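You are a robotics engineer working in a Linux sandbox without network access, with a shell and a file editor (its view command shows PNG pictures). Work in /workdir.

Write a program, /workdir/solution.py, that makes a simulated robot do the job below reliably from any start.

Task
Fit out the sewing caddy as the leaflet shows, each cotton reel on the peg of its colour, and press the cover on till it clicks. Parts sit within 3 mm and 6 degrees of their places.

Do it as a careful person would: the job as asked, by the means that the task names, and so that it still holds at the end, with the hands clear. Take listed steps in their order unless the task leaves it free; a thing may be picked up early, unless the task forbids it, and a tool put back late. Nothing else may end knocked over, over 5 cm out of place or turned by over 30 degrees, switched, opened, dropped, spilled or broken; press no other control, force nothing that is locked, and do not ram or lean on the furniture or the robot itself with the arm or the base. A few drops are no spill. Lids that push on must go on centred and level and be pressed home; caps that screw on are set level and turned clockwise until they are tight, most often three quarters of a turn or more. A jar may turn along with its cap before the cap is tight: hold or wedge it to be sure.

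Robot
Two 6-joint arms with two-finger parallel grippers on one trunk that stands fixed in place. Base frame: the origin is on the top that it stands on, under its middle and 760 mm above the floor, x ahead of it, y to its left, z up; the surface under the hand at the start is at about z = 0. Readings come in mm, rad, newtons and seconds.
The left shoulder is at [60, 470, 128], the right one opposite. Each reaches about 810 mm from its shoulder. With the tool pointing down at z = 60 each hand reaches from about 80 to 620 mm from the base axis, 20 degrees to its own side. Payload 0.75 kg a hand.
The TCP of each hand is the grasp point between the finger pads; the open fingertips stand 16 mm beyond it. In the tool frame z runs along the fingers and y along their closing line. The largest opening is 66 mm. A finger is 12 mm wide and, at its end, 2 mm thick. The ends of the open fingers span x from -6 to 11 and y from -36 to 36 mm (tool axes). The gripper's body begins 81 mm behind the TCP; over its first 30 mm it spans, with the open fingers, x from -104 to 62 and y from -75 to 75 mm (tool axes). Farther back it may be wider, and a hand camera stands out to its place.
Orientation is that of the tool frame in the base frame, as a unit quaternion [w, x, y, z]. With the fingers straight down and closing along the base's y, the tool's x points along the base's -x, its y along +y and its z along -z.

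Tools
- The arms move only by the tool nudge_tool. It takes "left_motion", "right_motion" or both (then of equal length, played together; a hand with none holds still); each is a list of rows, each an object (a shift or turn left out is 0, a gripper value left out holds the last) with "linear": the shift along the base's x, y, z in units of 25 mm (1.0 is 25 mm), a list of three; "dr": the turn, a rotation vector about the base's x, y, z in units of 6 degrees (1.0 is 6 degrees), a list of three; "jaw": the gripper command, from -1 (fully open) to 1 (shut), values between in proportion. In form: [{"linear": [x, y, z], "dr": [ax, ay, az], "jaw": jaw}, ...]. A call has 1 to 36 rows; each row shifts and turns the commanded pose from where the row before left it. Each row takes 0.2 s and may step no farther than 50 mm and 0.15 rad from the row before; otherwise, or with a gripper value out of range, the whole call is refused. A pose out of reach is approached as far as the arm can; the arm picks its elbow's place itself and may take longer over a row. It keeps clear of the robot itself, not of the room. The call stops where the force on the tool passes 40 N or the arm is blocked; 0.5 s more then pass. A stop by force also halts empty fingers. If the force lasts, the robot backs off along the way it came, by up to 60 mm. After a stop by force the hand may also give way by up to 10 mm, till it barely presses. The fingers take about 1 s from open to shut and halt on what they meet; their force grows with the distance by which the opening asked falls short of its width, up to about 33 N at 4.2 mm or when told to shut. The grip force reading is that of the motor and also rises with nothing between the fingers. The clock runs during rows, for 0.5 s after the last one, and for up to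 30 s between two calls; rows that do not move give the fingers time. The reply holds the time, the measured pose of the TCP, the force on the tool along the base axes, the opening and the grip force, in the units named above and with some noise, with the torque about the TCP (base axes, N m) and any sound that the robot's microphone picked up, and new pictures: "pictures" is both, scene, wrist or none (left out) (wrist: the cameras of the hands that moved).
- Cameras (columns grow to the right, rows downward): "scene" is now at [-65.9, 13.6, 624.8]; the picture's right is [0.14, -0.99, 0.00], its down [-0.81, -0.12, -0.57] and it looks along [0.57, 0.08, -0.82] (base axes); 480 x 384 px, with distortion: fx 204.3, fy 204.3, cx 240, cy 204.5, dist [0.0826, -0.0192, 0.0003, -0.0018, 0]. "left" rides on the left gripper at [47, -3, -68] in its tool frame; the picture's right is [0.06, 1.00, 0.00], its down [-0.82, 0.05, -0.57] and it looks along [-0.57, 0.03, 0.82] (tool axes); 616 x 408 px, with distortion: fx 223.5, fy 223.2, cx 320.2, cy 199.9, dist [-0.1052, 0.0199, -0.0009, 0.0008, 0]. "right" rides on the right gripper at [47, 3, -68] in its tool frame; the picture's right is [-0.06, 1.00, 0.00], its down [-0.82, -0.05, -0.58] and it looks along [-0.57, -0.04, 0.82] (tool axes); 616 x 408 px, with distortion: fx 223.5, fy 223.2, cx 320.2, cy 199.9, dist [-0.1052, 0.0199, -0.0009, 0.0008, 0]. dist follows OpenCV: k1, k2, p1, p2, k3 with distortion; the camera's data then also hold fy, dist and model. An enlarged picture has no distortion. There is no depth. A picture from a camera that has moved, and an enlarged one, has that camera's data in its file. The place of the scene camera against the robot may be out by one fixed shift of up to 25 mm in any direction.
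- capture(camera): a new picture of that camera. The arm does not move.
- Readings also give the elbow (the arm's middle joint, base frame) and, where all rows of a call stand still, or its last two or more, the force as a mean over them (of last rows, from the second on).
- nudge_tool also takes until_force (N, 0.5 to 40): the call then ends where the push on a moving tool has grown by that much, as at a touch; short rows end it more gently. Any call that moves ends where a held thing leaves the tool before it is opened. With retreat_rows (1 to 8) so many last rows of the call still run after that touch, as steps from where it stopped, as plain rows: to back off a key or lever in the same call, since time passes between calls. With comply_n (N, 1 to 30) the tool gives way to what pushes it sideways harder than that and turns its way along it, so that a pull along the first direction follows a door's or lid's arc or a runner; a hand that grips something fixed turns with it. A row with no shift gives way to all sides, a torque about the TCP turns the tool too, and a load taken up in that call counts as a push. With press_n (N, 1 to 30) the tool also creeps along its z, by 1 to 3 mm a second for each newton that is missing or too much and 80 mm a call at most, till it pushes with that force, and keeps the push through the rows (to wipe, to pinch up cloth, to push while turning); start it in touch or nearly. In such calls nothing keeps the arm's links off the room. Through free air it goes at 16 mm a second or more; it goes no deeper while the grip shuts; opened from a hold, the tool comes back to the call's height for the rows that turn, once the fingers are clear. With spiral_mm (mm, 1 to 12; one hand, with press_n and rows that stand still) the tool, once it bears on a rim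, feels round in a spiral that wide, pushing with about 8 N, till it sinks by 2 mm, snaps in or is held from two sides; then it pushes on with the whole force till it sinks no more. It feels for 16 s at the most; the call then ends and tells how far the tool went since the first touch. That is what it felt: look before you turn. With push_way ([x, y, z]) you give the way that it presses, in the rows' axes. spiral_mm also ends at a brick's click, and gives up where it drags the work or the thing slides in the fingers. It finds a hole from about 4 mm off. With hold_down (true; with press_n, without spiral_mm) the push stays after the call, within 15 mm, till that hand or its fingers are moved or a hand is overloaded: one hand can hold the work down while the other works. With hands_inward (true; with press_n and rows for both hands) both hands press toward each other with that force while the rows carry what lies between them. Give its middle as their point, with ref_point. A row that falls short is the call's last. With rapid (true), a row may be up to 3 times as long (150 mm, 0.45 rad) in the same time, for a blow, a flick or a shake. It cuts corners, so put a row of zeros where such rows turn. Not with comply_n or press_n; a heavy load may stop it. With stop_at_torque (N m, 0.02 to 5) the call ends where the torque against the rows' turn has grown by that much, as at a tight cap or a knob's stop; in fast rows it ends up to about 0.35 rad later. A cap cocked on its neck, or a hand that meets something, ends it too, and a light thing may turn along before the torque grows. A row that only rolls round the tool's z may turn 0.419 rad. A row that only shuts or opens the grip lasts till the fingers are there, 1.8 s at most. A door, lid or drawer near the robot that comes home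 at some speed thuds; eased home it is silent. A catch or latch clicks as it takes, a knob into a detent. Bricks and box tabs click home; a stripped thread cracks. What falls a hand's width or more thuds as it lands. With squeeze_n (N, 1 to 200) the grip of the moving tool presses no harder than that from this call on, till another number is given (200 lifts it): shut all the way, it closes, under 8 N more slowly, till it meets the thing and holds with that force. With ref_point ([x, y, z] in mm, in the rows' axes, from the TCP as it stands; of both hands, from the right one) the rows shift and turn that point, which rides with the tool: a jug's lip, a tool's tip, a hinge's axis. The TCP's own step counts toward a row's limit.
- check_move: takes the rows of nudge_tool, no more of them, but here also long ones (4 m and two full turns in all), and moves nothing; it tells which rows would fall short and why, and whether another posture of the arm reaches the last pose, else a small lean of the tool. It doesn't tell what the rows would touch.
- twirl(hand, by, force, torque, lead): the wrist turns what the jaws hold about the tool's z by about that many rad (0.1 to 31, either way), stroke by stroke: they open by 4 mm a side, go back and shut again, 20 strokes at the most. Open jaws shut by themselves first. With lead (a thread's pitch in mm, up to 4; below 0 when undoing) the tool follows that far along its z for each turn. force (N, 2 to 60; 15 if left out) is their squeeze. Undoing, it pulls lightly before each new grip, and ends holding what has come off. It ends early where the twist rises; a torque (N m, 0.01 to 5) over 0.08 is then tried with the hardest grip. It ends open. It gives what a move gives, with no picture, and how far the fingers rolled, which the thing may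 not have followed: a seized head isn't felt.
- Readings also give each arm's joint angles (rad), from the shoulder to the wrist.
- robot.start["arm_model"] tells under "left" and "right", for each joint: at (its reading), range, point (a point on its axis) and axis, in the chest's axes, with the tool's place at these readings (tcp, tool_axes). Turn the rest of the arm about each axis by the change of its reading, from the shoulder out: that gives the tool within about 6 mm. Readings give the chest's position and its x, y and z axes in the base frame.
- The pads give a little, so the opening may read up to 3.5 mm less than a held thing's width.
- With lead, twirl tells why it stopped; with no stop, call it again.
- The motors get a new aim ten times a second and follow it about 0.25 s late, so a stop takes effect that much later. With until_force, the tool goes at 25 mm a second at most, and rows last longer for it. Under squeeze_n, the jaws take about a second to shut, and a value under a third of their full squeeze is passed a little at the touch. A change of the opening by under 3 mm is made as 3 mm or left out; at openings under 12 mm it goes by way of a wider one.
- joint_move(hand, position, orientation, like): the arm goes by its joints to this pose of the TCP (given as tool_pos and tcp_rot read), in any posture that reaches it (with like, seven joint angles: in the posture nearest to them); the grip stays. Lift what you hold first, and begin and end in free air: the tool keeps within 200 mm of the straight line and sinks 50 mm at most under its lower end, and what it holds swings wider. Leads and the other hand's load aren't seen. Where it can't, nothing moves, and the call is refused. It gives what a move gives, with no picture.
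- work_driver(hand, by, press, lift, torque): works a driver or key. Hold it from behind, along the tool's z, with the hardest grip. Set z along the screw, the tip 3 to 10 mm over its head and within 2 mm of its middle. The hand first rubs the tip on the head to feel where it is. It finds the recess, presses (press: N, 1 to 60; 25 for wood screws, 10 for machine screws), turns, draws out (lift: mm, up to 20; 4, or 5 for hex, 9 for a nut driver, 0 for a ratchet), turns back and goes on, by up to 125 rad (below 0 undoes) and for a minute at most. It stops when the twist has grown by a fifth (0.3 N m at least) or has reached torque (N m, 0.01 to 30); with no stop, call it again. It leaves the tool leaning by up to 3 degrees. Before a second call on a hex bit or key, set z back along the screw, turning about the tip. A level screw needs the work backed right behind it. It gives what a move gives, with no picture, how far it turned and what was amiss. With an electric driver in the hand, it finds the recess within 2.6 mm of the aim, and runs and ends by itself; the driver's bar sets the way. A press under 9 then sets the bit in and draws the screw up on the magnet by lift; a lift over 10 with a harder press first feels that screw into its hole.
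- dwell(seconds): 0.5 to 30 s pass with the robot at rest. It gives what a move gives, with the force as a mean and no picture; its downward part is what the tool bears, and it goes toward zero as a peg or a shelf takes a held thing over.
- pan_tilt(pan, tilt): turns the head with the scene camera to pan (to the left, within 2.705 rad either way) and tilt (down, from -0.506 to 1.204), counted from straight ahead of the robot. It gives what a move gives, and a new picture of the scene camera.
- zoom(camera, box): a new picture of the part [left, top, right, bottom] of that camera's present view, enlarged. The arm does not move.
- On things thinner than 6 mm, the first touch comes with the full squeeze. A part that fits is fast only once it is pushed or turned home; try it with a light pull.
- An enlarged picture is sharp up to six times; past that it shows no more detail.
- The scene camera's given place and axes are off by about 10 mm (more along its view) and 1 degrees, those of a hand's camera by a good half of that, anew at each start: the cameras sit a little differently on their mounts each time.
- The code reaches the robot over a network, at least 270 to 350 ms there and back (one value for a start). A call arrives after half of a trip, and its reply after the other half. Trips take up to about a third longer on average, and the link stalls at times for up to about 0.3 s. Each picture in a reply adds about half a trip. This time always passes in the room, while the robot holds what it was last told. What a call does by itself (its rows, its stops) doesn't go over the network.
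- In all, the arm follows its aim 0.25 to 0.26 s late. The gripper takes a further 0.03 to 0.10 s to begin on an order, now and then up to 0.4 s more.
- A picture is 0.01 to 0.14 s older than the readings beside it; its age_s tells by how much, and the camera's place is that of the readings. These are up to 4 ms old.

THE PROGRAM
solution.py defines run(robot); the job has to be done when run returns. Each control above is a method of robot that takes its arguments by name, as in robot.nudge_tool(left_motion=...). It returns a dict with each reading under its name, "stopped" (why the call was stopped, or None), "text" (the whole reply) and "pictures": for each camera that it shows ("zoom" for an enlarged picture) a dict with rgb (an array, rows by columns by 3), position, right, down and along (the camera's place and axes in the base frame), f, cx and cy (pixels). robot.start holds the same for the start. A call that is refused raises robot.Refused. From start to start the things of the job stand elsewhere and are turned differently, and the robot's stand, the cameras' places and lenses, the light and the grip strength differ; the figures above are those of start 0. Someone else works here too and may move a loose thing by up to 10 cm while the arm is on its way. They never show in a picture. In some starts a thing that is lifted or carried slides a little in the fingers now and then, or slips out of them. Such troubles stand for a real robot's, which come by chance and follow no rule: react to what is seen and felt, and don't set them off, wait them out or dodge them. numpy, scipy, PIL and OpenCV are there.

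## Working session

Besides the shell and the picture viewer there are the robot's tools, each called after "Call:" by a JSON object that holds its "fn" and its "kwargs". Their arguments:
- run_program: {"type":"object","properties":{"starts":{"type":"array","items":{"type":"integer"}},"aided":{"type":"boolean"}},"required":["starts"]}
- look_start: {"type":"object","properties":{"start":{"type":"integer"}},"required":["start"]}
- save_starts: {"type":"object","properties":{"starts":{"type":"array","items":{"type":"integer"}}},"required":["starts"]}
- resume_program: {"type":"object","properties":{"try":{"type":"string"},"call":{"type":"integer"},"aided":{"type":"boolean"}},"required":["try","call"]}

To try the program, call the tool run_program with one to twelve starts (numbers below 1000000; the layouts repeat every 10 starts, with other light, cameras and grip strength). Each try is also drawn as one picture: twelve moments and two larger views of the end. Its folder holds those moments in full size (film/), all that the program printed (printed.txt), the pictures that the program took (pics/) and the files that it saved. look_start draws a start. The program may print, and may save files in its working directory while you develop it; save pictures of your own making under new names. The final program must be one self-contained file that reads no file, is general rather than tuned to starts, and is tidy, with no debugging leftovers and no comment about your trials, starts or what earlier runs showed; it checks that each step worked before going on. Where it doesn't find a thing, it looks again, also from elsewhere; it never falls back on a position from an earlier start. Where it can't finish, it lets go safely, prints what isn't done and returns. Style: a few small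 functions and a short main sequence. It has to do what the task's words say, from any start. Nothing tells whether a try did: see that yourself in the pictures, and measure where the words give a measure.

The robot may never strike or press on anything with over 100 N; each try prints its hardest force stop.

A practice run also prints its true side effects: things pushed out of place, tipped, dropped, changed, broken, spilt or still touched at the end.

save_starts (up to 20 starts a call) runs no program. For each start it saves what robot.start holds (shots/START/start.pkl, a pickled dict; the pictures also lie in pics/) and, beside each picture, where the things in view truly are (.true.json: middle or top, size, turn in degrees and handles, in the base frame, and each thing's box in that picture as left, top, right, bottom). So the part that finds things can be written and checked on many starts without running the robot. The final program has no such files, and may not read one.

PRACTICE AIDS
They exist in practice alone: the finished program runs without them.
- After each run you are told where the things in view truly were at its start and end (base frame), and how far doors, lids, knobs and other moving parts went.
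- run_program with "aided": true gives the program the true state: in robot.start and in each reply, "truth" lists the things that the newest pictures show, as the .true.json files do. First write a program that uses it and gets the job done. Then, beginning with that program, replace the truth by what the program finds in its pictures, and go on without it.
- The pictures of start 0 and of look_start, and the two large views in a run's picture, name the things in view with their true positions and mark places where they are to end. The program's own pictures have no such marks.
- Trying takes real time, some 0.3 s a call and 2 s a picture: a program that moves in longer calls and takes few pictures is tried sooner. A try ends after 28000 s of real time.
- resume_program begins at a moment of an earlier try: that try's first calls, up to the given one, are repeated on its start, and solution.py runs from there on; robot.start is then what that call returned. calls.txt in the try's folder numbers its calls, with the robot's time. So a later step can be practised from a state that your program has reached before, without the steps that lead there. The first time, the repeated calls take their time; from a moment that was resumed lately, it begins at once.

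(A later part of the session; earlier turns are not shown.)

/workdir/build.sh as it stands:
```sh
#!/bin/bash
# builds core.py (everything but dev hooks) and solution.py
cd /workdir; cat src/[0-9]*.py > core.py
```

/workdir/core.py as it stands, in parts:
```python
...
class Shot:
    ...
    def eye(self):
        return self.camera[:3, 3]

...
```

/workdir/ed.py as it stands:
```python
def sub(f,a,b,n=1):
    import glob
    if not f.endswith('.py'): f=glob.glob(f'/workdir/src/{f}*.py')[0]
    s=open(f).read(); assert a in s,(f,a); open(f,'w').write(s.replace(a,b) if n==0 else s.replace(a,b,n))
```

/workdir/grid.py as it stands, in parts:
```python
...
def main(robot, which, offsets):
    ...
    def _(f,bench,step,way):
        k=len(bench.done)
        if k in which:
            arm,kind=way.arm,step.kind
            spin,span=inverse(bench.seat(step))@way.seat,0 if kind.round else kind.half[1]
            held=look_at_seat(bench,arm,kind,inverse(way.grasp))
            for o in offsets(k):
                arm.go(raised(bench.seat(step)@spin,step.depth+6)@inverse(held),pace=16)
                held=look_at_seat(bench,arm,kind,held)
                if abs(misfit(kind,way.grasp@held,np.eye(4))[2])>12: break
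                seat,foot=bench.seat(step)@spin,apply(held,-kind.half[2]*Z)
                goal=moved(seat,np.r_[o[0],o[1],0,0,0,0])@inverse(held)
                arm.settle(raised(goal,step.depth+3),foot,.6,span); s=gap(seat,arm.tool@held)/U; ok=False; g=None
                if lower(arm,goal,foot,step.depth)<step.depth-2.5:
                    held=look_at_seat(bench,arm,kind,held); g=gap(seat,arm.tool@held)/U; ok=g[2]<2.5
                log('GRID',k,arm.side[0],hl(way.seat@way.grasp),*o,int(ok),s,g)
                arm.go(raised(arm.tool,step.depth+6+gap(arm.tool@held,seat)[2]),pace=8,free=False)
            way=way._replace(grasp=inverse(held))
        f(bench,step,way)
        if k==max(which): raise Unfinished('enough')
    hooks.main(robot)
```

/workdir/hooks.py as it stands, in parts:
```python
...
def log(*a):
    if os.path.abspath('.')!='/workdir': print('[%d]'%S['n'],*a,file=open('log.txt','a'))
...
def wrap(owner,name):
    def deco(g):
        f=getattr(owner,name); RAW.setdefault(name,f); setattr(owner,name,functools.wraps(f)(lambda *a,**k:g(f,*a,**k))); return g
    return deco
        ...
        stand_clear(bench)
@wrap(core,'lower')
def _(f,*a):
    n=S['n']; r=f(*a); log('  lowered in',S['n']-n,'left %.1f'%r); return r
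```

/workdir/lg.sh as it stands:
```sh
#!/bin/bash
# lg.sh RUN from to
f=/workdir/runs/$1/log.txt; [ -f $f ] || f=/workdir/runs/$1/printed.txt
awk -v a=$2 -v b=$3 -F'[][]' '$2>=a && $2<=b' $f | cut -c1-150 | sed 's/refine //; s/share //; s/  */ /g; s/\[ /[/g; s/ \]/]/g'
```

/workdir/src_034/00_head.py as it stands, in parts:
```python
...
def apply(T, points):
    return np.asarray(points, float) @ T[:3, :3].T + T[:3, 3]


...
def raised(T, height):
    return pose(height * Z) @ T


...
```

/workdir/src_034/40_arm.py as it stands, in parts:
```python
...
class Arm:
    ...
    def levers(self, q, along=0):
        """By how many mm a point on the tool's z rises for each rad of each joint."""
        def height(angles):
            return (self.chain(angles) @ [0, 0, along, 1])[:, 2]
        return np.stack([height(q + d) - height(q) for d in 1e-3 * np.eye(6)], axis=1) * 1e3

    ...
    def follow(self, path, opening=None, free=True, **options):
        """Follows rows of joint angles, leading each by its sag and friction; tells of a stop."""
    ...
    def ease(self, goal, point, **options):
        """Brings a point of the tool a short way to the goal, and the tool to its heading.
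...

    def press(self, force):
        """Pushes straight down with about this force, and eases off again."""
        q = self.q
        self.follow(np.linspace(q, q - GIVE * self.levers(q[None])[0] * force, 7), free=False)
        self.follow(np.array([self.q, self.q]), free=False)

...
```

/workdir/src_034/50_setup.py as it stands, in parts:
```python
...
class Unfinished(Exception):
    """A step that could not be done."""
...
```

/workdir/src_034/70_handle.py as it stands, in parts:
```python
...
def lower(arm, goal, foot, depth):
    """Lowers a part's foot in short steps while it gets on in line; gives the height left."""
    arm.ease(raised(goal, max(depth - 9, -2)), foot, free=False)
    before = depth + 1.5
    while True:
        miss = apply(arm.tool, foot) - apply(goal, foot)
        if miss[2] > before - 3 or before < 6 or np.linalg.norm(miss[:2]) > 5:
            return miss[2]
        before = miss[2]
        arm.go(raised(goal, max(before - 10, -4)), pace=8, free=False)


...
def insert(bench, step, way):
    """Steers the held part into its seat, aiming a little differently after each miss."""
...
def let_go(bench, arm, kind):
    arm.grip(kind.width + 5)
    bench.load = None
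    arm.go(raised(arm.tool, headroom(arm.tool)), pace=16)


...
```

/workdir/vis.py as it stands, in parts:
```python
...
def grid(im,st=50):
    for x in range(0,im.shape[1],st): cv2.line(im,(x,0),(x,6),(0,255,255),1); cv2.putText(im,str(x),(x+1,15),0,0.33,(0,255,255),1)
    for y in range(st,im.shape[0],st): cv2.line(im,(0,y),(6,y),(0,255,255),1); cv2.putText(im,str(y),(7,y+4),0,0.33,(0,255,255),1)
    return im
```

Call:
{"fn": "run_program", "kwargs": {"starts": [53,58,41,56]}}

```text
start 53: the program ran to its end; ended at 1840 s after 1274 calls; force stops 0; side effects: none; picture: runs/035_start53/film.png
truly, at the start (base frame, mm): reel rack middle [408.0, 15.0, 35.0], turned -90.0 degrees; red cotton reel middle [392.0, 192.0, 29.0], turned -90.0 degrees; orange cotton reel middle [539.0, 234.0, 12.0], turned 97.0 degrees; yellow cotton reel middle [325.0, 192.0, 29.0], turned -90.0 degrees; green cotton reel middle [421.0, 318.0, 29.0], turned 86.0 degrees; blue cotton reel middle [193.0, 421.0, 20.0], turned 156.0 degrees; purple cotton reel middle [392.0, 252.0, 29.0], turned -90.0 degrees; long divider middle [460.0, 15.0, 27.0], turned -90.0 degrees; short divider middle [490.0, 90.0, 27.0], turned -90.0 degrees; short divider middle [490.0, -60.0, 27.0], turned -90.0 degrees; needle wheel middle [77.0, 181.0, 9.0], turned -176.0 degrees; tape measure middle [195.0, 192.0, 18.0], turned -90.0 degrees; pin cushion middle [325.0, 252.0, 25.0], turned -90.0 degrees; brass thimble middle [226.0, 241.0, 20.0], turned 109.0 degrees; white bobbin middle [333.0, 428.0, 6.0], turned 124.0 degrees; white bobbin middle [152.0, 249.0, 10.0], turned 84.0 degrees
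truly, at the end (base frame, mm): reel rack middle [322.0, 13.0, 31.0], turned -90.0 degrees; red cotton reel middle [327.0, 113.0, 41.0], turned -104.0 degrees; orange cotton reel middle [326.0, 73.0, 41.0], turned -9.0 degrees; yellow cotton reel middle [327.0, 33.0, 41.0], turned -119.0 degrees; green cotton reel middle [327.0, -7.0, 41.0], turned 41.0 degrees; blue cotton reel middle [327.0, -47.0, 41.0], turned -145.0 degrees; purple cotton reel middle [327.0, -87.0, 41.0], turned -136.0 degrees; long divider middle [293.0, 14.0, 31.0], turned -90.0 degrees; short divider middle [234.0, 56.0, 31.0], turned 0.0 degrees; short divider middle [233.0, -29.0, 31.0], turned -180.0 degrees; needle wheel middle [212.0, 99.0, 28.0], turned -130.0 degrees; tape measure middle [191.0, 192.0, 18.0], turned -92.0 degrees; pin cushion middle [213.0, 12.0, 35.0], turned 178.0 degrees; brass thimble middle [226.0, 240.0, 20.0], turned 109.0 degrees; white bobbin middle [333.0, 428.0, 6.0], turned 124.0 degrees; white bobbin middle [151.0, 249.0, 10.0], turned 83.0 degrees
Stopped: enough. Not fitted: tape measure, chalk pencil, needle case, thimble, bobbin, bobbin, bobbin, cover

start 58: the program ran to its end; ended at 1806 s after 1173 calls; force stops 0; side effects: none; picture: runs/035_start58/film.png
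truly, at the start (base frame, mm): reel rack middle [458.0, 15.0, 35.0], turned -90.0 degrees; red cotton reel middle [442.0, 192.0, 29.0], turned -90.0 degrees; orange cotton reel middle [574.0, 199.0, 20.0], turned 134.0 degrees; yellow cotton reel middle [375.0, 192.0, 29.0], turned -90.0 degrees; green cotton reel middle [460.0, 300.0, 29.0], turned -17.0 degrees; blue cotton reel middle [69.0, 219.0, 20.0], turned 10.0 degrees; purple cotton reel middle [458.0, 241.0, 29.0], turned -38.0 degrees; long divider middle [510.0, 15.0, 27.0], turned -90.0 degrees; short divider middle [540.0, 90.0, 27.0], turned -90.0 degrees; short divider middle [540.0, -60.0, 27.0], turned -90.0 degrees; needle wheel middle [265.0, 328.0, 18.0], turned 3.0 degrees; tape measure middle [245.0, 192.0, 18.0], turned -90.0 degrees; pin cushion middle [380.0, 268.0, 25.0], turned -58.0 degrees; brass thimble middle [195.0, 186.0, 11.0], turned 154.0 degrees; white bobbin middle [408.0, 386.0, 6.0], turned -168.0 degrees; white bobbin middle [260.0, 240.0, 15.0], turned -79.0 degrees
truly, at the end (base frame, mm): reel rack middle [373.0, 15.0, 31.0], turned -89.0 degrees; red cotton reel middle [375.0, 114.0, 41.0], turned -119.0 degrees; orange cotton reel middle [376.0, 74.0, 41.0], turned 90.0 degrees; yellow cotton reel middle [376.0, 34.0, 41.0], turned -120.0 degrees; green cotton reel middle [377.0, -6.0, 41.0], turned -63.0 degrees; blue cotton reel middle [377.0, -46.0, 41.0], turned 26.0 degrees; purple cotton reel middle [378.0, -85.0, 41.0], turned -84.0 degrees; long divider middle [483.0, 6.0, 11.0], turned -90.0 degrees; short divider middle [282.0, -28.0, 31.0], turned 0.0 degrees; short divider middle [282.0, 58.0, 31.0], turned 180.0 degrees; needle wheel middle [265.0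, 328.0, 18.0], turned 3.0 degrees; tape measure middle [245.0, 192.0, 18.0], turned -90.0 degrees; pin cushion middle [380.0, 268.0, 25.0], turned -58.0 degrees; brass thimble middle [195.0, 186.0, 11.0], turned 154.0 degrees; white bobbin middle [408.0, 386.0, 6.0], turned -168.0 degrees; white bobbin middle [260.0, 240.0, 15.0], turned -79.0 degrees
Stopped: the long divider could not be gripped. Not fitted: long divider, needle wheel, pin cushion, tape measure, chalk pencil, needle case, thimble, bobbin, bobbin, bobbin, cover

start 41: the program ran to its end; ended at 1406 s after 1002 calls; force stops 0; side effects: none; picture: runs/035_start41/film.png
truly, at the start (base frame, mm): reel rack middle [408.0, 15.0, 35.0], turned -90.0 degrees; red cotton reel middle [392.0, 192.0, 29.0], turned -90.0 degrees; orange cotton reel middle [482.0, 212.0, 29.0], turned 153.0 degrees; yellow cotton reel middle [325.0, 192.0, 29.0], turned -90.0 degrees; green cotton reel middle [401.0, 330.0, 29.0], turned -116.0 degrees; blue cotton reel middle [325.0, 410.0, 20.0], turned 87.0 degrees; purple cotton reel middle [388.0, 267.0, 29.0], turned 32.0 degrees; long divider middle [460.0, 15.0, 27.0], turned -90.0 degrees; short divider middle [490.0, 90.0, 27.0], turned -90.0 degrees; short divider middle [490.0, -60.0, 27.0], turned -90.0 degrees; needle wheel middle [216.0, 337.0, 18.0], turned -78.0 degrees; tape measure middle [195.0, 192.0, 18.0], turned -90.0 degrees; pin cushion middle [325.0, 252.0, 25.0], turned -90.0 degrees; brass thimble middle [197.0, 266.0, 20.0], turned 128.0 degrees; white bobbin middle [110.0, 221.0, 6.0], turned -19.0 degrees; white bobbin middle [238.0, 242.0, 15.0], turned 40.0 degrees
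truly, at the end (base frame, mm): reel rack middle [322.0, 13.0, 31.0], turned -90.0 degrees; red cotton reel middle [327.0, 112.0, 41.0], turned -89.0 degrees; orange cotton reel middle [327.0, 72.0, 41.0], turned 123.0 degrees; yellow cotton reel middle [327.0, 32.0, 41.0], turned -120.0 degrees; green cotton reel middle [326.0, -7.0, 41.0], turned -177.0 degrees; blue cotton reel middle [325.0, -48.0, 41.0], turned 28.0 degrees; purple cotton reel middle [326.0, -88.0, 41.0], turned 2.0 degrees; long divider middle [292.0, 12.0, 31.0], turned -90.0 degrees; short divider middle [232.0, 56.0, 31.0], turned 0.0 degrees; short divider middle [233.0, -29.0, 31.0], turned -180.0 degrees; needle wheel middle [213.0, 98.0, 28.0], turned -78.0 degrees; tape measure middle [194.0, 193.0, 18.0], turned -91.0 degrees; pin cushion middle [213.0, 13.0, 35.0], turned 168.0 degrees; brass thimble middle [197.0, 265.0, 20.0], turned 128.0 degrees; white bobbin middle [110.0, 221.0, 6.0], turned -19.0 degrees; white bobbin middle [238.0, 241.0, 15.0], turned 40.0 degrees
Stopped: enough. Not fitted: tape measure, chalk pencil, needle case, thimble, bobbin, bobbin, bobbin, cover

start 56: the program ran to its end; ended at 1951 s after 1309 calls; force stops 0; side effects: none; picture: runs/035_start56/film.png
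truly, at the start (base frame, mm): reel rack middle [458.0, 15.0, 35.0], turned -90.0 degrees; red cotton reel middle [442.0, 192.0, 29.0], turned -90.0 degrees; orange cotton reel middle [510.0, 192.0, 29.0], turned -90.0 degrees; yellow cotton reel middle [375.0, 192.0, 29.0], turned -90.0 degrees; green cotton reel middle [473.0, 361.0, 12.0], turned 0.0 degrees; blue cotton reel middle [237.0, 426.0, 20.0], turned 80.0 degrees; purple cotton reel middle [476.0, 263.0, 29.0], turned 82.0 degrees; long divider middle [510.0, 15.0, 27.0], turned -90.0 degrees; short divider middle [540.0, 90.0, 27.0], turned -90.0 degrees; short divider middle [540.0, -60.0, 27.0], turned -90.0 degrees; needle wheel middle [400.0, 420.0, 9.0], turned -55.0 degrees; tape measure middle [245.0, 192.0, 18.0], turned -90.0 degrees; pin cushion middle [375.0, 252.0, 25.0], turned -90.0 degrees; brass thimble middle [245.0, 252.0, 20.0], turned -90.0 degrees; white bobbin middle [81.0, 207.0, 6.0], turned 64.0 degrees; white bobbin middle [304.0, 239.0, 15.0], turned 119.0 degrees
truly, at the end (base frame, mm): reel rack middle [373.0, 13.0, 31.0], turned -89.0 degrees; red cotton reel middle [377.0, 112.0, 41.0], turned -103.0 degrees; orange cotton reel middle [377.0, 72.0, 41.0], turned -134.0 degrees; yellow cotton reel middle [378.0, 32.0, 41.0], turned -119.0 degrees; green cotton reel middle [378.0, -7.0, 41.0], turned 106.0 degrees; blue cotton reel middle [378.0, -48.0, 41.0], turned 76.0 degrees; purple cotton reel middle [379.0, -87.0, 41.0], turned 17.0 degrees; long divider middle [344.0, 13.0, 31.0], turned -90.0 degrees; short divider middle [284.0, 56.0, 31.0], turned 0.0 degrees; short divider middle [284.0, -29.0, 31.0], turned -180.0 degrees; needle wheel middle [264.0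, 98.0, 28.0], turned -100.0 degrees; tape measure middle [246.0, 192.0, 18.0], turned -94.0 degrees; pin cushion middle [264.0, 13.0, 35.0], turned 166.0 degrees; brass thimble middle [245.0, 251.0, 20.0], turned -90.0 degrees; white bobbin middle [81.0, 207.0, 6.0], turned 64.0 degrees; white bobbin middle [304.0, 238.0, 15.0], turned 119.0 degrees
Stopped: enough. Not fitted: tape measure, chalk pencil, needle case, thimble, bobbin, bobbin, bobbin, cover
```

```bash
cd /workdir; cat > t57.py <<'EOF'
import re,glob,sys,numpy as np
for k in (9,11,12):
    rows={}
    for f in sorted(glob.glob(f'runs/{sys.argv[1]}*/log.txt')):
        G={}
        for l in open(f):
            if f'GRID {k} ' in l:
                w=l.split(); G[float(w[5]),float(w[6])]=w[7]; tag=f[14:16]+w[3]+w[4]
        if G: rows[tag]=G
    xs=sorted({x for G in rows.values() for x,_ in G}); ys=sorted({y for G in rows.values() for _,y in G})
    print('step',k,'x=',xs,list(rows))
    for y in ys[::-1]: print('%5.1f'%y,'   '.join(''.join({'1':'#','0':'.'}.get(G.get((x,y)),' ') for x in xs) for G in rows.values()))
EOF
python t57.py 035; grep -h "RETRY\|STOPPED\|SOUND" runs/035_start58/log.txt | head -12;  grep -h "GRID 9" runs/035_start58/log.txt | cut -c1-150 | sed 's/  */ /g'; ./lg.sh 035_start58 540 640 | grep -v settled | cut -c1-120 | tail -32
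```

```text
step 9 x= [-1.6, -0.8, 0.0, 0.8] ['41l-90/20', '53l-90/20', '56l-90/30', '58l-90/35']
  2.0 .# #   ##     ## #   ## .
  1.0 ###    ###    .##    .## 
  0.0  ##.    ...    ...    ...
 -1.0   ..      .     ..      .
step 11 x= [-1.6, -0.8, 0.0, 0.8] ['41l-135/15', '53l-135/15', '56l-135/15']
  1.6        ####   ####
  0.8 #.     ####   .###
  0.0 #.##   .#.#   ##.#
 -0.8   ..   ....   #...
step 12 x= [-1.6, -0.8, 0.0, 0.8] ['41l-135/20', '53l-135/20', '56l-60/15']
  1.6 ####   ####   .###
  0.8 ####   ##..   ####
  0.0 #..#   ....   ###.
 -0.8 ....   ....   ##..
[67] RETRY the hand does not get round the reel rack
[776] RETRY the long divider does not go in
[838] RETRY the hand does not get round the long divider
[894] RETRY the long divider could not be gripped
[950] RETRY the long divider could not be gripped
[1000] RETRY the long divider is not where it was
[1057] RETRY the long divider could not be gripped
[1113] RETRY the long divider could not be gripped
[1169] RETRY the long divider could not be gripped
[413] GRID 9 l -90/35 0 0 0 [-0. 0.3 24.4 -0.4 -0.3 -0.1] [ 2. -3.8 11.5 -5.4 0.1 0.7]
[432] GRID 9 l -90/35 -0.8 2 1 [-1.6 2.5 24.5 0.7 0. -0.2] [-0.1 -0.8 0. 0.2 -0.5 0. ]
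[440] GRID 9 l -90/35 -1.6 1 0 [-1.2 1.4 23.4 0.2 0.7 -0.2] None
[460] GRID 9 l -90/35 -0.8 1 1 [-1.3 1.1 23.2 0.1 0.2 0. ] [-0.6 1.1 0.1 0.1 -0.3 -0.2]
[480] GRID 9 l -90/35 0 1 1 [ 0.8 1. 24.2 0.1 -0.2 -0. ] [-0.1 -0.7 0.2 0.1 -0.2 0. ]
[493] GRID 9 l -90/35 0.8 0 0 [ 0.9 -0.2 24.4 0. 0.2 0.1] [ 1. -4.3 11.4 -5.4 -0.8 0.5]
[501] GRID 9 l -90/35 0.8 -1 0 [ 1.2 -1. 24.8 -0.2 -0.1 -0.1] None
[514] GRID 9 l -90/35 -1.6 2 1 [-1.1 1.7 24.6 1. 0.9 -0. ] [-0.5 0.1 -0. 0.1 -1. 0.2]
[533] GRID 9 l -90/35 -0.8 0 0 [ 0.5 -0.1 24.8 0.2 -0.6 -0.1] [ 0.2 -0.7 9.8 -4.6 1.4 -0. ]
[550] GRID 9 l -90/35 0.8 2 0 [ 0.7 2.1 24.9 0.4 -0.2 -0.2] [ 1.9 -3.7 11.5 -5.4 -0.3 0.9]
[545] entered [0.2 -2.3 3.3] F [-3. 3.3 1.2]
[550] long divider [-0.2 -0.7 0.8 -4.2 0.1 0.7] 0.80 n 316 at [32.5 -3.7 42.] axis [-0.3 5.4] agree 0.98 in_hand<look_at
[550] GRID 9 l -90/35 0.8 2 0 [0.7 2.1 24.9 0.4 -0.2 -0.2] [1.9 -3.7 11.5 -5.4 -0.3 0.9]
[555] long divider [0.1 0. 0.1 0.1 -0.5 -0.7] 0.81 n 319 at [33.4 -1. 58.3] axis [-0.9 0.1] agree 0.99 in_hand<look_at_s
[558] long divider [-0. 0. 0.1 0. -0.1 0.] 0.79 n 308 at [33.3 -1.1 58.3] axis [-1. 0.1] agree 1.00 in_hand<look_at_seat
[562] long divider [0.2 0.8 -1.9 0. 0.4 -0.] 0.82 n 342 at [30. -0.8 55.2] axis [0.3 0.5] agree 0.99 in_hand<look_at_sea
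[566] entered [-0.2 1.6 0.7] F [-4.3 5. 1.3]
[568] lowered in 3 left 7.7
[571] long divider [-0.6 -1.5 2.2 -4.4 1.5 0.2] 0.81 n 347 at [30.8 -0.5 40.2] axis [1.3 4.6] agree 0.96 in_hand<look_at
[576] long divider [0.4 -0. 0.1 0.2 -1.7 -0.2] 0.84 n 313 at [32. -0. 56.1] axis [-2.1 -0.2] agree 0.99 in_hand<look_at_
[583] entered [-0.6 1.1 2.4] F [-3.4 6.5 0.6]
[585] lowered in 3 left 9.6
[588] long divider [-0.2 -0.6 0.7 -4.4 0.8 0.] 0.80 n 361 at [30.6 -0.7 40.7] axis [0.9 4.8] agree 0.96 in_hand<look_at_
[593] long divider [-0.1 -0.5 0.4 0.5 -0.5 0.1] 0.84 n 315 at [30.7 -0.7 58.3] axis [-0.4 -0.3] agree 0.99 in_hand<look_
[602] entered [0.3 -0.2 4.] F [-2.2 3.5 -0.1]
[604] lowered in 3 left 10.2
[607] long divider [0.1 -0.5 -0.2 -4.2 0.4 -0.2] 0.79 n 339 at [30.5 -0.7 40.6] axis [0. 4.7] agree 0.96 in_hand<look_at
[612] long divider [-0. 0. 0.5 0.2 -0.7 -0.] 0.82 n 322 at [29.9 -0.6 59.9] axis [-0.8 -0.1] agree 0.99 in_hand<look_at_
[616] entered [0.7 -1.3 11.] F [-4.5 8.5 3.6]
[616] lowered in 1 left 23.0
[621] long divider [0.2 0.2 -0.3 -0.1 -0.4 -0.1] 0.80 n 323 at [29.9 -1.7 55.5] axis [-0.4 0.2] agree 0.99 in_hand<look_
[623] entered [0.9 -1.8 10.6] F [-3. 3.8 4.3]
[623] lowered in 1 left 22.6
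[628] long divider [-0. -0.6 0.6 -0.2 -0. -0.] 0.77 n 317 at [30. -2.4 58.] axis [-0.3 0.3] agree 0.99 in_hand<look_at_s
[633] entered [0.1 0.2 3.4] F [-2.6 5.7 1.2]
[635] lowered in 3 left 10.2
[638] long divider [-0.1 -0.3 -0.4 -4.2 0.7 -0.2] 0.78 n 326 at [30.5 -0.4 40.4] axis [0.3 4.7] agree 0.96 in_hand<look_
```

```bash
cd /workdir; cat > e.py <<'EOF'
from ed import sub
sub('40','''    def press(self, force):''','''    def sink(self, depth):
        """Lowers the tool a short way by the shoulder alone, as other joints would run ahead of it."""
        step = np.eye(6)[1] * -depth / self.levers(self.q[None])[0, 1]
        self.follow(np.linspace(self.q, self.q + step, 3), free=False)

    def press(self, force):''')
sub('70','''    arm.ease(raised(goal, max(depth - 9, -2)), foot, free=False)
''','''    arm.sink((apply(arm.tool, foot) - apply(goal, foot))[2] - max(depth - 9, -2))
''')
sub('hooks.py','''@wrap(core,'lower')
def _(f,*a):
    n=S['n']; r=f(*a);''','''@wrap(Arm,'sink')
def _(f,s,depth):
    f(s,depth); goal,point=S['goal']; log('  entered',apply(s.tool,point)-apply(goal,point),'F',np.array(s.reply[s.side+'_force']))
@wrap(core,'lower')
def _(f,*a):
    S['goal']=a[1:3]; n=S['n']; r=f(*a);''')
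sub('grid.py',"        f(bench,step,way)\n        if k==max(which): raise Unfinished('enough')","        f(bench,step,way)\n        if k==max(which): let_go(bench,way.arm,step.kind); raise Unfinished('enough')")
sub('t57.py','for k in (9,11,12):','for k in (7,8,9,10,11,12,13,16,19):')
sub('t57.py',"    xs=sorted","    if not rows: continue\n    xs=sorted")
EOF
python e.py; ./build.sh
cat > solution.py <<'EOF'
import sys; sys.path.insert(0,'/workdir')
import grid, numpy as np
def offs(k):
    r=np.random.default_rng(k); s=1 if k<10 else .8
    a=[(x*s,y*s) for x in (-1.5,-.5,.5,1.5) for y in (-1.5,-.5,.5,1.5)]
    return [tuple(np.round(a[i],1)) for i in r.permutation(len(a))]
def run(robot): grid.main(robot,(7,9,11,12),offs)
EOF
```

```text
(no output)
```

Call:
{"fn": "run_program", "kwargs": {"starts": [53,58,56]}}

```text
start 53: the program ran to its end; ended at 1516 s after 1053 calls; force stops 0; side effects: none; picture: runs/036_start53/film.png
truly, at the start (base frame, mm): reel rack middle [408.0, 15.0, 35.0], turned -90.0 degrees; red cotton reel middle [392.0, 192.0, 29.0], turned -90.0 degrees; orange cotton reel middle [539.0, 234.0, 12.0], turned 97.0 degrees; yellow cotton reel middle [325.0, 192.0, 29.0], turned -90.0 degrees; green cotton reel middle [421.0, 318.0, 29.0], turned 86.0 degrees; blue cotton reel middle [193.0, 421.0, 20.0], turned 156.0 degrees; purple cotton reel middle [392.0, 252.0, 29.0], turned -90.0 degrees; long divider middle [460.0, 15.0, 27.0], turned -90.0 degrees; short divider middle [490.0, 90.0, 27.0], turned -90.0 degrees; short divider middle [490.0, -60.0, 27.0], turned -90.0 degrees; needle wheel middle [77.0, 181.0, 9.0], turned -176.0 degrees; tape measure middle [195.0, 192.0, 18.0], turned -90.0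 degrees; pin cushion middle [325.0, 252.0, 25.0], turned -90.0 degrees; brass thimble middle [226.0, 241.0, 20.0], turned 109.0 degrees; white bobbin middle [333.0, 428.0, 6.0], turned 124.0 degrees; white bobbin middle [152.0, 249.0, 10.0], turned 84.0 degrees
truly, at the end (base frame, mm): reel rack middle [322.0, 13.0, 31.0], turned -90.0 degrees; red cotton reel middle [326.0, 112.0, 41.0], turned -105.0 degrees; orange cotton reel middle [326.0, 72.0, 41.0], turned -9.0 degrees; yellow cotton reel middle [326.0, 32.0, 41.0], turned -119.0 degrees; green cotton reel middle [326.0, -8.0, 41.0], turned 40.0 degrees; blue cotton reel middle [326.0, -48.0, 41.0], turned -144.0 degrees; purple cotton reel middle [326.0, -88.0, 41.0], turned -136.0 degrees; long divider middle [292.0, 13.0, 31.0], turned -90.0 degrees; short divider middle [232.0, 55.0, 31.0], turned 0.0 degrees; short divider middle [232.0, -29.0, 31.0], turned 180.0 degrees; needle wheel middle [212.0, 97.0, 28.0], turned -130.0 degrees; tape measure middle [211.0, -72.0, 28.0], turned -166.0 degrees; pin cushion middle [212.0, 12.0, 35.0], turned -179.0 degrees; brass thimble middle [226.0, 240.0, 20.0], turned 109.0 degrees; white bobbin middle [333.0, 428.0, 6.0], turned 124.0 degrees; white bobbin middle [151.0, 249.0, 10.0], turned 83.0 degrees
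Stopped: enough. Not fitted: tape measure, chalk pencil, needle case, thimble, bobbin, bobbin, bobbin, cover

start 58: the program ran to its end; ended at 1774 s after 1190 calls; force stops 0; side effects: none; picture: runs/036_start58/film.png
truly, at the start (base frame, mm): reel rack middle [458.0, 15.0, 35.0], turned -90.0 degrees; red cotton reel middle [442.0, 192.0, 29.0], turned -90.0 degrees; orange cotton reel middle [574.0, 199.0, 20.0], turned 134.0 degrees; yellow cotton reel middle [375.0, 192.0, 29.0], turned -90.0 degrees; green cotton reel middle [460.0, 300.0, 29.0], turned -17.0 degrees; blue cotton reel middle [69.0, 219.0, 20.0], turned 10.0 degrees; purple cotton reel middle [458.0, 241.0, 29.0], turned -38.0 degrees; long divider middle [510.0, 15.0, 27.0], turned -90.0 degrees; short divider middle [540.0, 90.0, 27.0], turned -90.0 degrees; short divider middle [540.0, -60.0, 27.0], turned -90.0 degrees; needle wheel middle [265.0, 328.0, 18.0], turned 3.0 degrees; tape measure middle [245.0, 192.0, 18.0], turned -90.0 degrees; pin cushion middle [380.0, 268.0, 25.0], turned -58.0 degrees; brass thimble middle [195.0, 186.0, 11.0], turned 154.0 degrees; white bobbin middle [408.0, 386.0, 6.0], turned -168.0 degrees; white bobbin middle [260.0, 240.0, 15.0], turned -79.0 degrees
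truly, at the end (base frame, mm): reel rack middle [372.0, 13.0, 31.0], turned -89.0 degrees; red cotton reel middle [375.0, 113.0, 41.0], turned -119.0 degrees; orange cotton reel middle [376.0, 73.0, 41.0], turned 89.0 degrees; yellow cotton reel middle [376.0, 33.0, 41.0], turned -118.0 degrees; green cotton reel middle [377.0, -7.0, 41.0], turned -76.0 degrees; blue cotton reel middle [377.0, -47.0, 41.0], turned 31.0 degrees; purple cotton reel middle [378.0, -87.0, 41.0], turned -86.0 degrees; long divider middle [343.0, 13.0, 31.0], turned -90.0 degrees; short divider middle [282.0, -29.0, 31.0], turned 0.0 degrees; short divider middle [283.0, 56.0, 31.0], turned -180.0 degrees; needle wheel middle [262.0, 98.0, 28.0], turned -12.0 degrees; tape measure middle [263.0, -72.0, 28.0], turned -92.0 degrees; pin cushion middle [262.0, 13.0, 35.0], turned -168.0 degrees; brass thimble middle [195.0, 186.0, 11.0], turned 154.0 degrees; white bobbin middle [408.0, 386.0, 6.0], turned -168.0 degrees; white bobbin middle [260.0, 239.0, 15.0], turned -79.0 degrees
Stopped: enough. Not fitted: tape measure, chalk pencil, needle case, thimble, bobbin, bobbin, bobbin, cover

start 56: the program ran to its end; ended at 1705 s after 1127 calls; force stops 0; side effects: none; picture: runs/036_start56/film.png
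truly, at the start (base frame, mm): reel rack middle [458.0, 15.0, 35.0], turned -90.0 degrees; red cotton reel middle [442.0, 192.0, 29.0], turned -90.0 degrees; orange cotton reel middle [510.0, 192.0, 29.0], turned -90.0 degrees; yellow cotton reel middle [375.0, 192.0, 29.0], turned -90.0 degrees; green cotton reel middle [473.0, 361.0, 12.0], turned 0.0 degrees; blue cotton reel middle [237.0, 426.0, 20.0], turned 80.0 degrees; purple cotton reel middle [476.0, 263.0, 29.0], turned 82.0 degrees; long divider middle [510.0, 15.0, 27.0], turned -90.0 degrees; short divider middle [540.0, 90.0, 27.0], turned -90.0 degrees; short divider middle [540.0, -60.0, 27.0], turned -90.0 degrees; needle wheel middle [400.0, 420.0, 9.0], turned -55.0 degrees; tape measure middle [245.0, 192.0, 18.0], turned -90.0 degrees; pin cushion middle [375.0, 252.0, 25.0], turned -90.0 degrees; brass thimble middle [245.0, 252.0, 20.0], turned -90.0 degrees; white bobbin middle [81.0, 207.0, 6.0], turned 64.0 degrees; white bobbin middle [304.0, 239.0, 15.0], turned 119.0 degrees
truly, at the end (base frame, mm): reel rack middle [372.0, 14.0, 31.0], turned -90.0 degrees; red cotton reel middle [376.0, 113.0, 41.0], turned -105.0 degrees; orange cotton reel middle [376.0, 74.0, 41.0], turned -148.0 degrees; yellow cotton reel middle [376.0, 34.0, 41.0], turned -117.0 degrees; green cotton reel middle [377.0, -6.0, 41.0], turned 108.0 degrees; blue cotton reel middle [376.0, -47.0, 41.0], turned 125.0 degrees; purple cotton reel middle [377.0, -87.0, 41.0], turned 20.0 degrees; long divider middle [342.0, 14.0, 31.0], turned -90.0 degrees; short divider middle [283.0, 57.0, 31.0], turned 0.0 degrees; short divider middle [282.0, -27.0, 31.0], turned 180.0 degrees; needle wheel middle [263.0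, 99.0, 28.0], turned -101.0 degrees; tape measure middle [262.0, -71.0, 28.0], turned -91.0 degrees; pin cushion middle [262.0, 14.0, 35.0], turned 166.0 degrees; brass thimble middle [245.0, 252.0, 20.0], turned -90.0 degrees; white bobbin middle [81.0, 207.0, 6.0], turned 64.0 degrees; white bobbin middle [304.0, 239.0, 15.0], turned 119.0 degrees
Stopped: enough. Not fitted: tape measure, chalk pencil, needle case, thimble, bobbin, bobbin, bobbin, cover
```

```bash
cd /workdir; python t57.py 036; grep -H "RETRY\|STOPPED\|SOUND" runs/036*/log.txt | cut -c6-120 | head -12
```

```text
step 7 x= [-1.5, -0.5, 0.5, 1.5] ['53l-0/20', '56l-0/25', '58r-0/30']
  1.5 .      #      ..#.
  0.5  ##     ##    ...#
 -0.5 .      .      ..##
 -1.5   #      .    ....
step 9 x= [-1.5, -0.5, 0.5, 1.5] ['53l-90/20', '56l-90/35', '58l-90/30']
  1.5 ##     ..#.   .# .
  0.5 ###    ...    .## 
 -0.5  ...    ...    ##.
 -1.5    .    ...     ..
step 11 x= [-1.2, -0.4, 0.4, 1.2] ['53l-135/15', '56l-135/10', '58l-135/15']
  1.2 .##.   ####   ####
  0.4 ####   ####   ###.
 -0.4 ##..   .###   ####
 -1.2 #.##   ####   ####
step 12 x= [-1.2, -0.4, 0.4, 1.2] ['53l-135/20', '56l-60/15', '58l-60/15']
  1.2 ####   .###   #.##
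  0.4 ####   ####   ####
 -0.4 ####   ###.   ####
 -1.2 .#.#   .##.   ####
```

```bash
cd /workdir; ls; wc -l src/*.py; cat build.sh; cat wrapper.py
```

```text
__pycache__
ba.py
ba1.py
ba2.py
ba3.py
ba4.py
build.sh
core.py
dev.py
dm.py
ds.py
dt.py
dv.py
e.py
ed.py
fin.py
fz.py
grid.py
hooks.py
keep
kin.py
lg.sh
mont.py
mv.py
old.py
old2.py
ov.py
pics
pv.py
rect.py
runs
sc.py
shots
sm.py
solution.py
src
src_026
src_028
src_030
src_032
src_034
st.py
start0
stress.py
sv.py
t1.py
t10.py
t11.py
t12.py
t13.py
t14.py
t15.py
t16.py
t17.py
t18.py
t19.py
t2.py
t20.py
t21.py
t22.py
t23.py
t24.py
t25.py
t26.py
t27.py
t28.py
t29.py
t3.py
t30.py
t31.py
t32.py
t33.py
t34.py
t35.py
t36.py
t37.py
t38.py
t39.py
t4.py
t40.py
t41.py
t42.py
t43.py
t44.py
t45.py
t46.py
t47.py
t48.py
t5.py
t50.py
t51.py
t52.py
t53.py
t54.py
t55.py
t56.py
t57.py
t6.py
t7.py
t8.py
t9.py
tools.py
v
vis.py
wrapper.py
   75 src/00_head.py
   98 src/10_shape.py
  151 src/20_things.py
  205 src/30_vision.py
  205 src/35_find.py
  313 src/40_arm.py
   84 src/50_setup.py
  124 src/55_plan.py
  141 src/60_bench.py
  233 src/70_handle.py
   62 src/90_main.py
 1691 total
#!/bin/bash
# builds core.py (everything but dev hooks) and solution.py
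cd /workdir; cat src/[0-9]*.py > core.py
import sys; sys.path.insert(0,'/workdir')
import hooks
def run(robot): hooks.main(robot)
```

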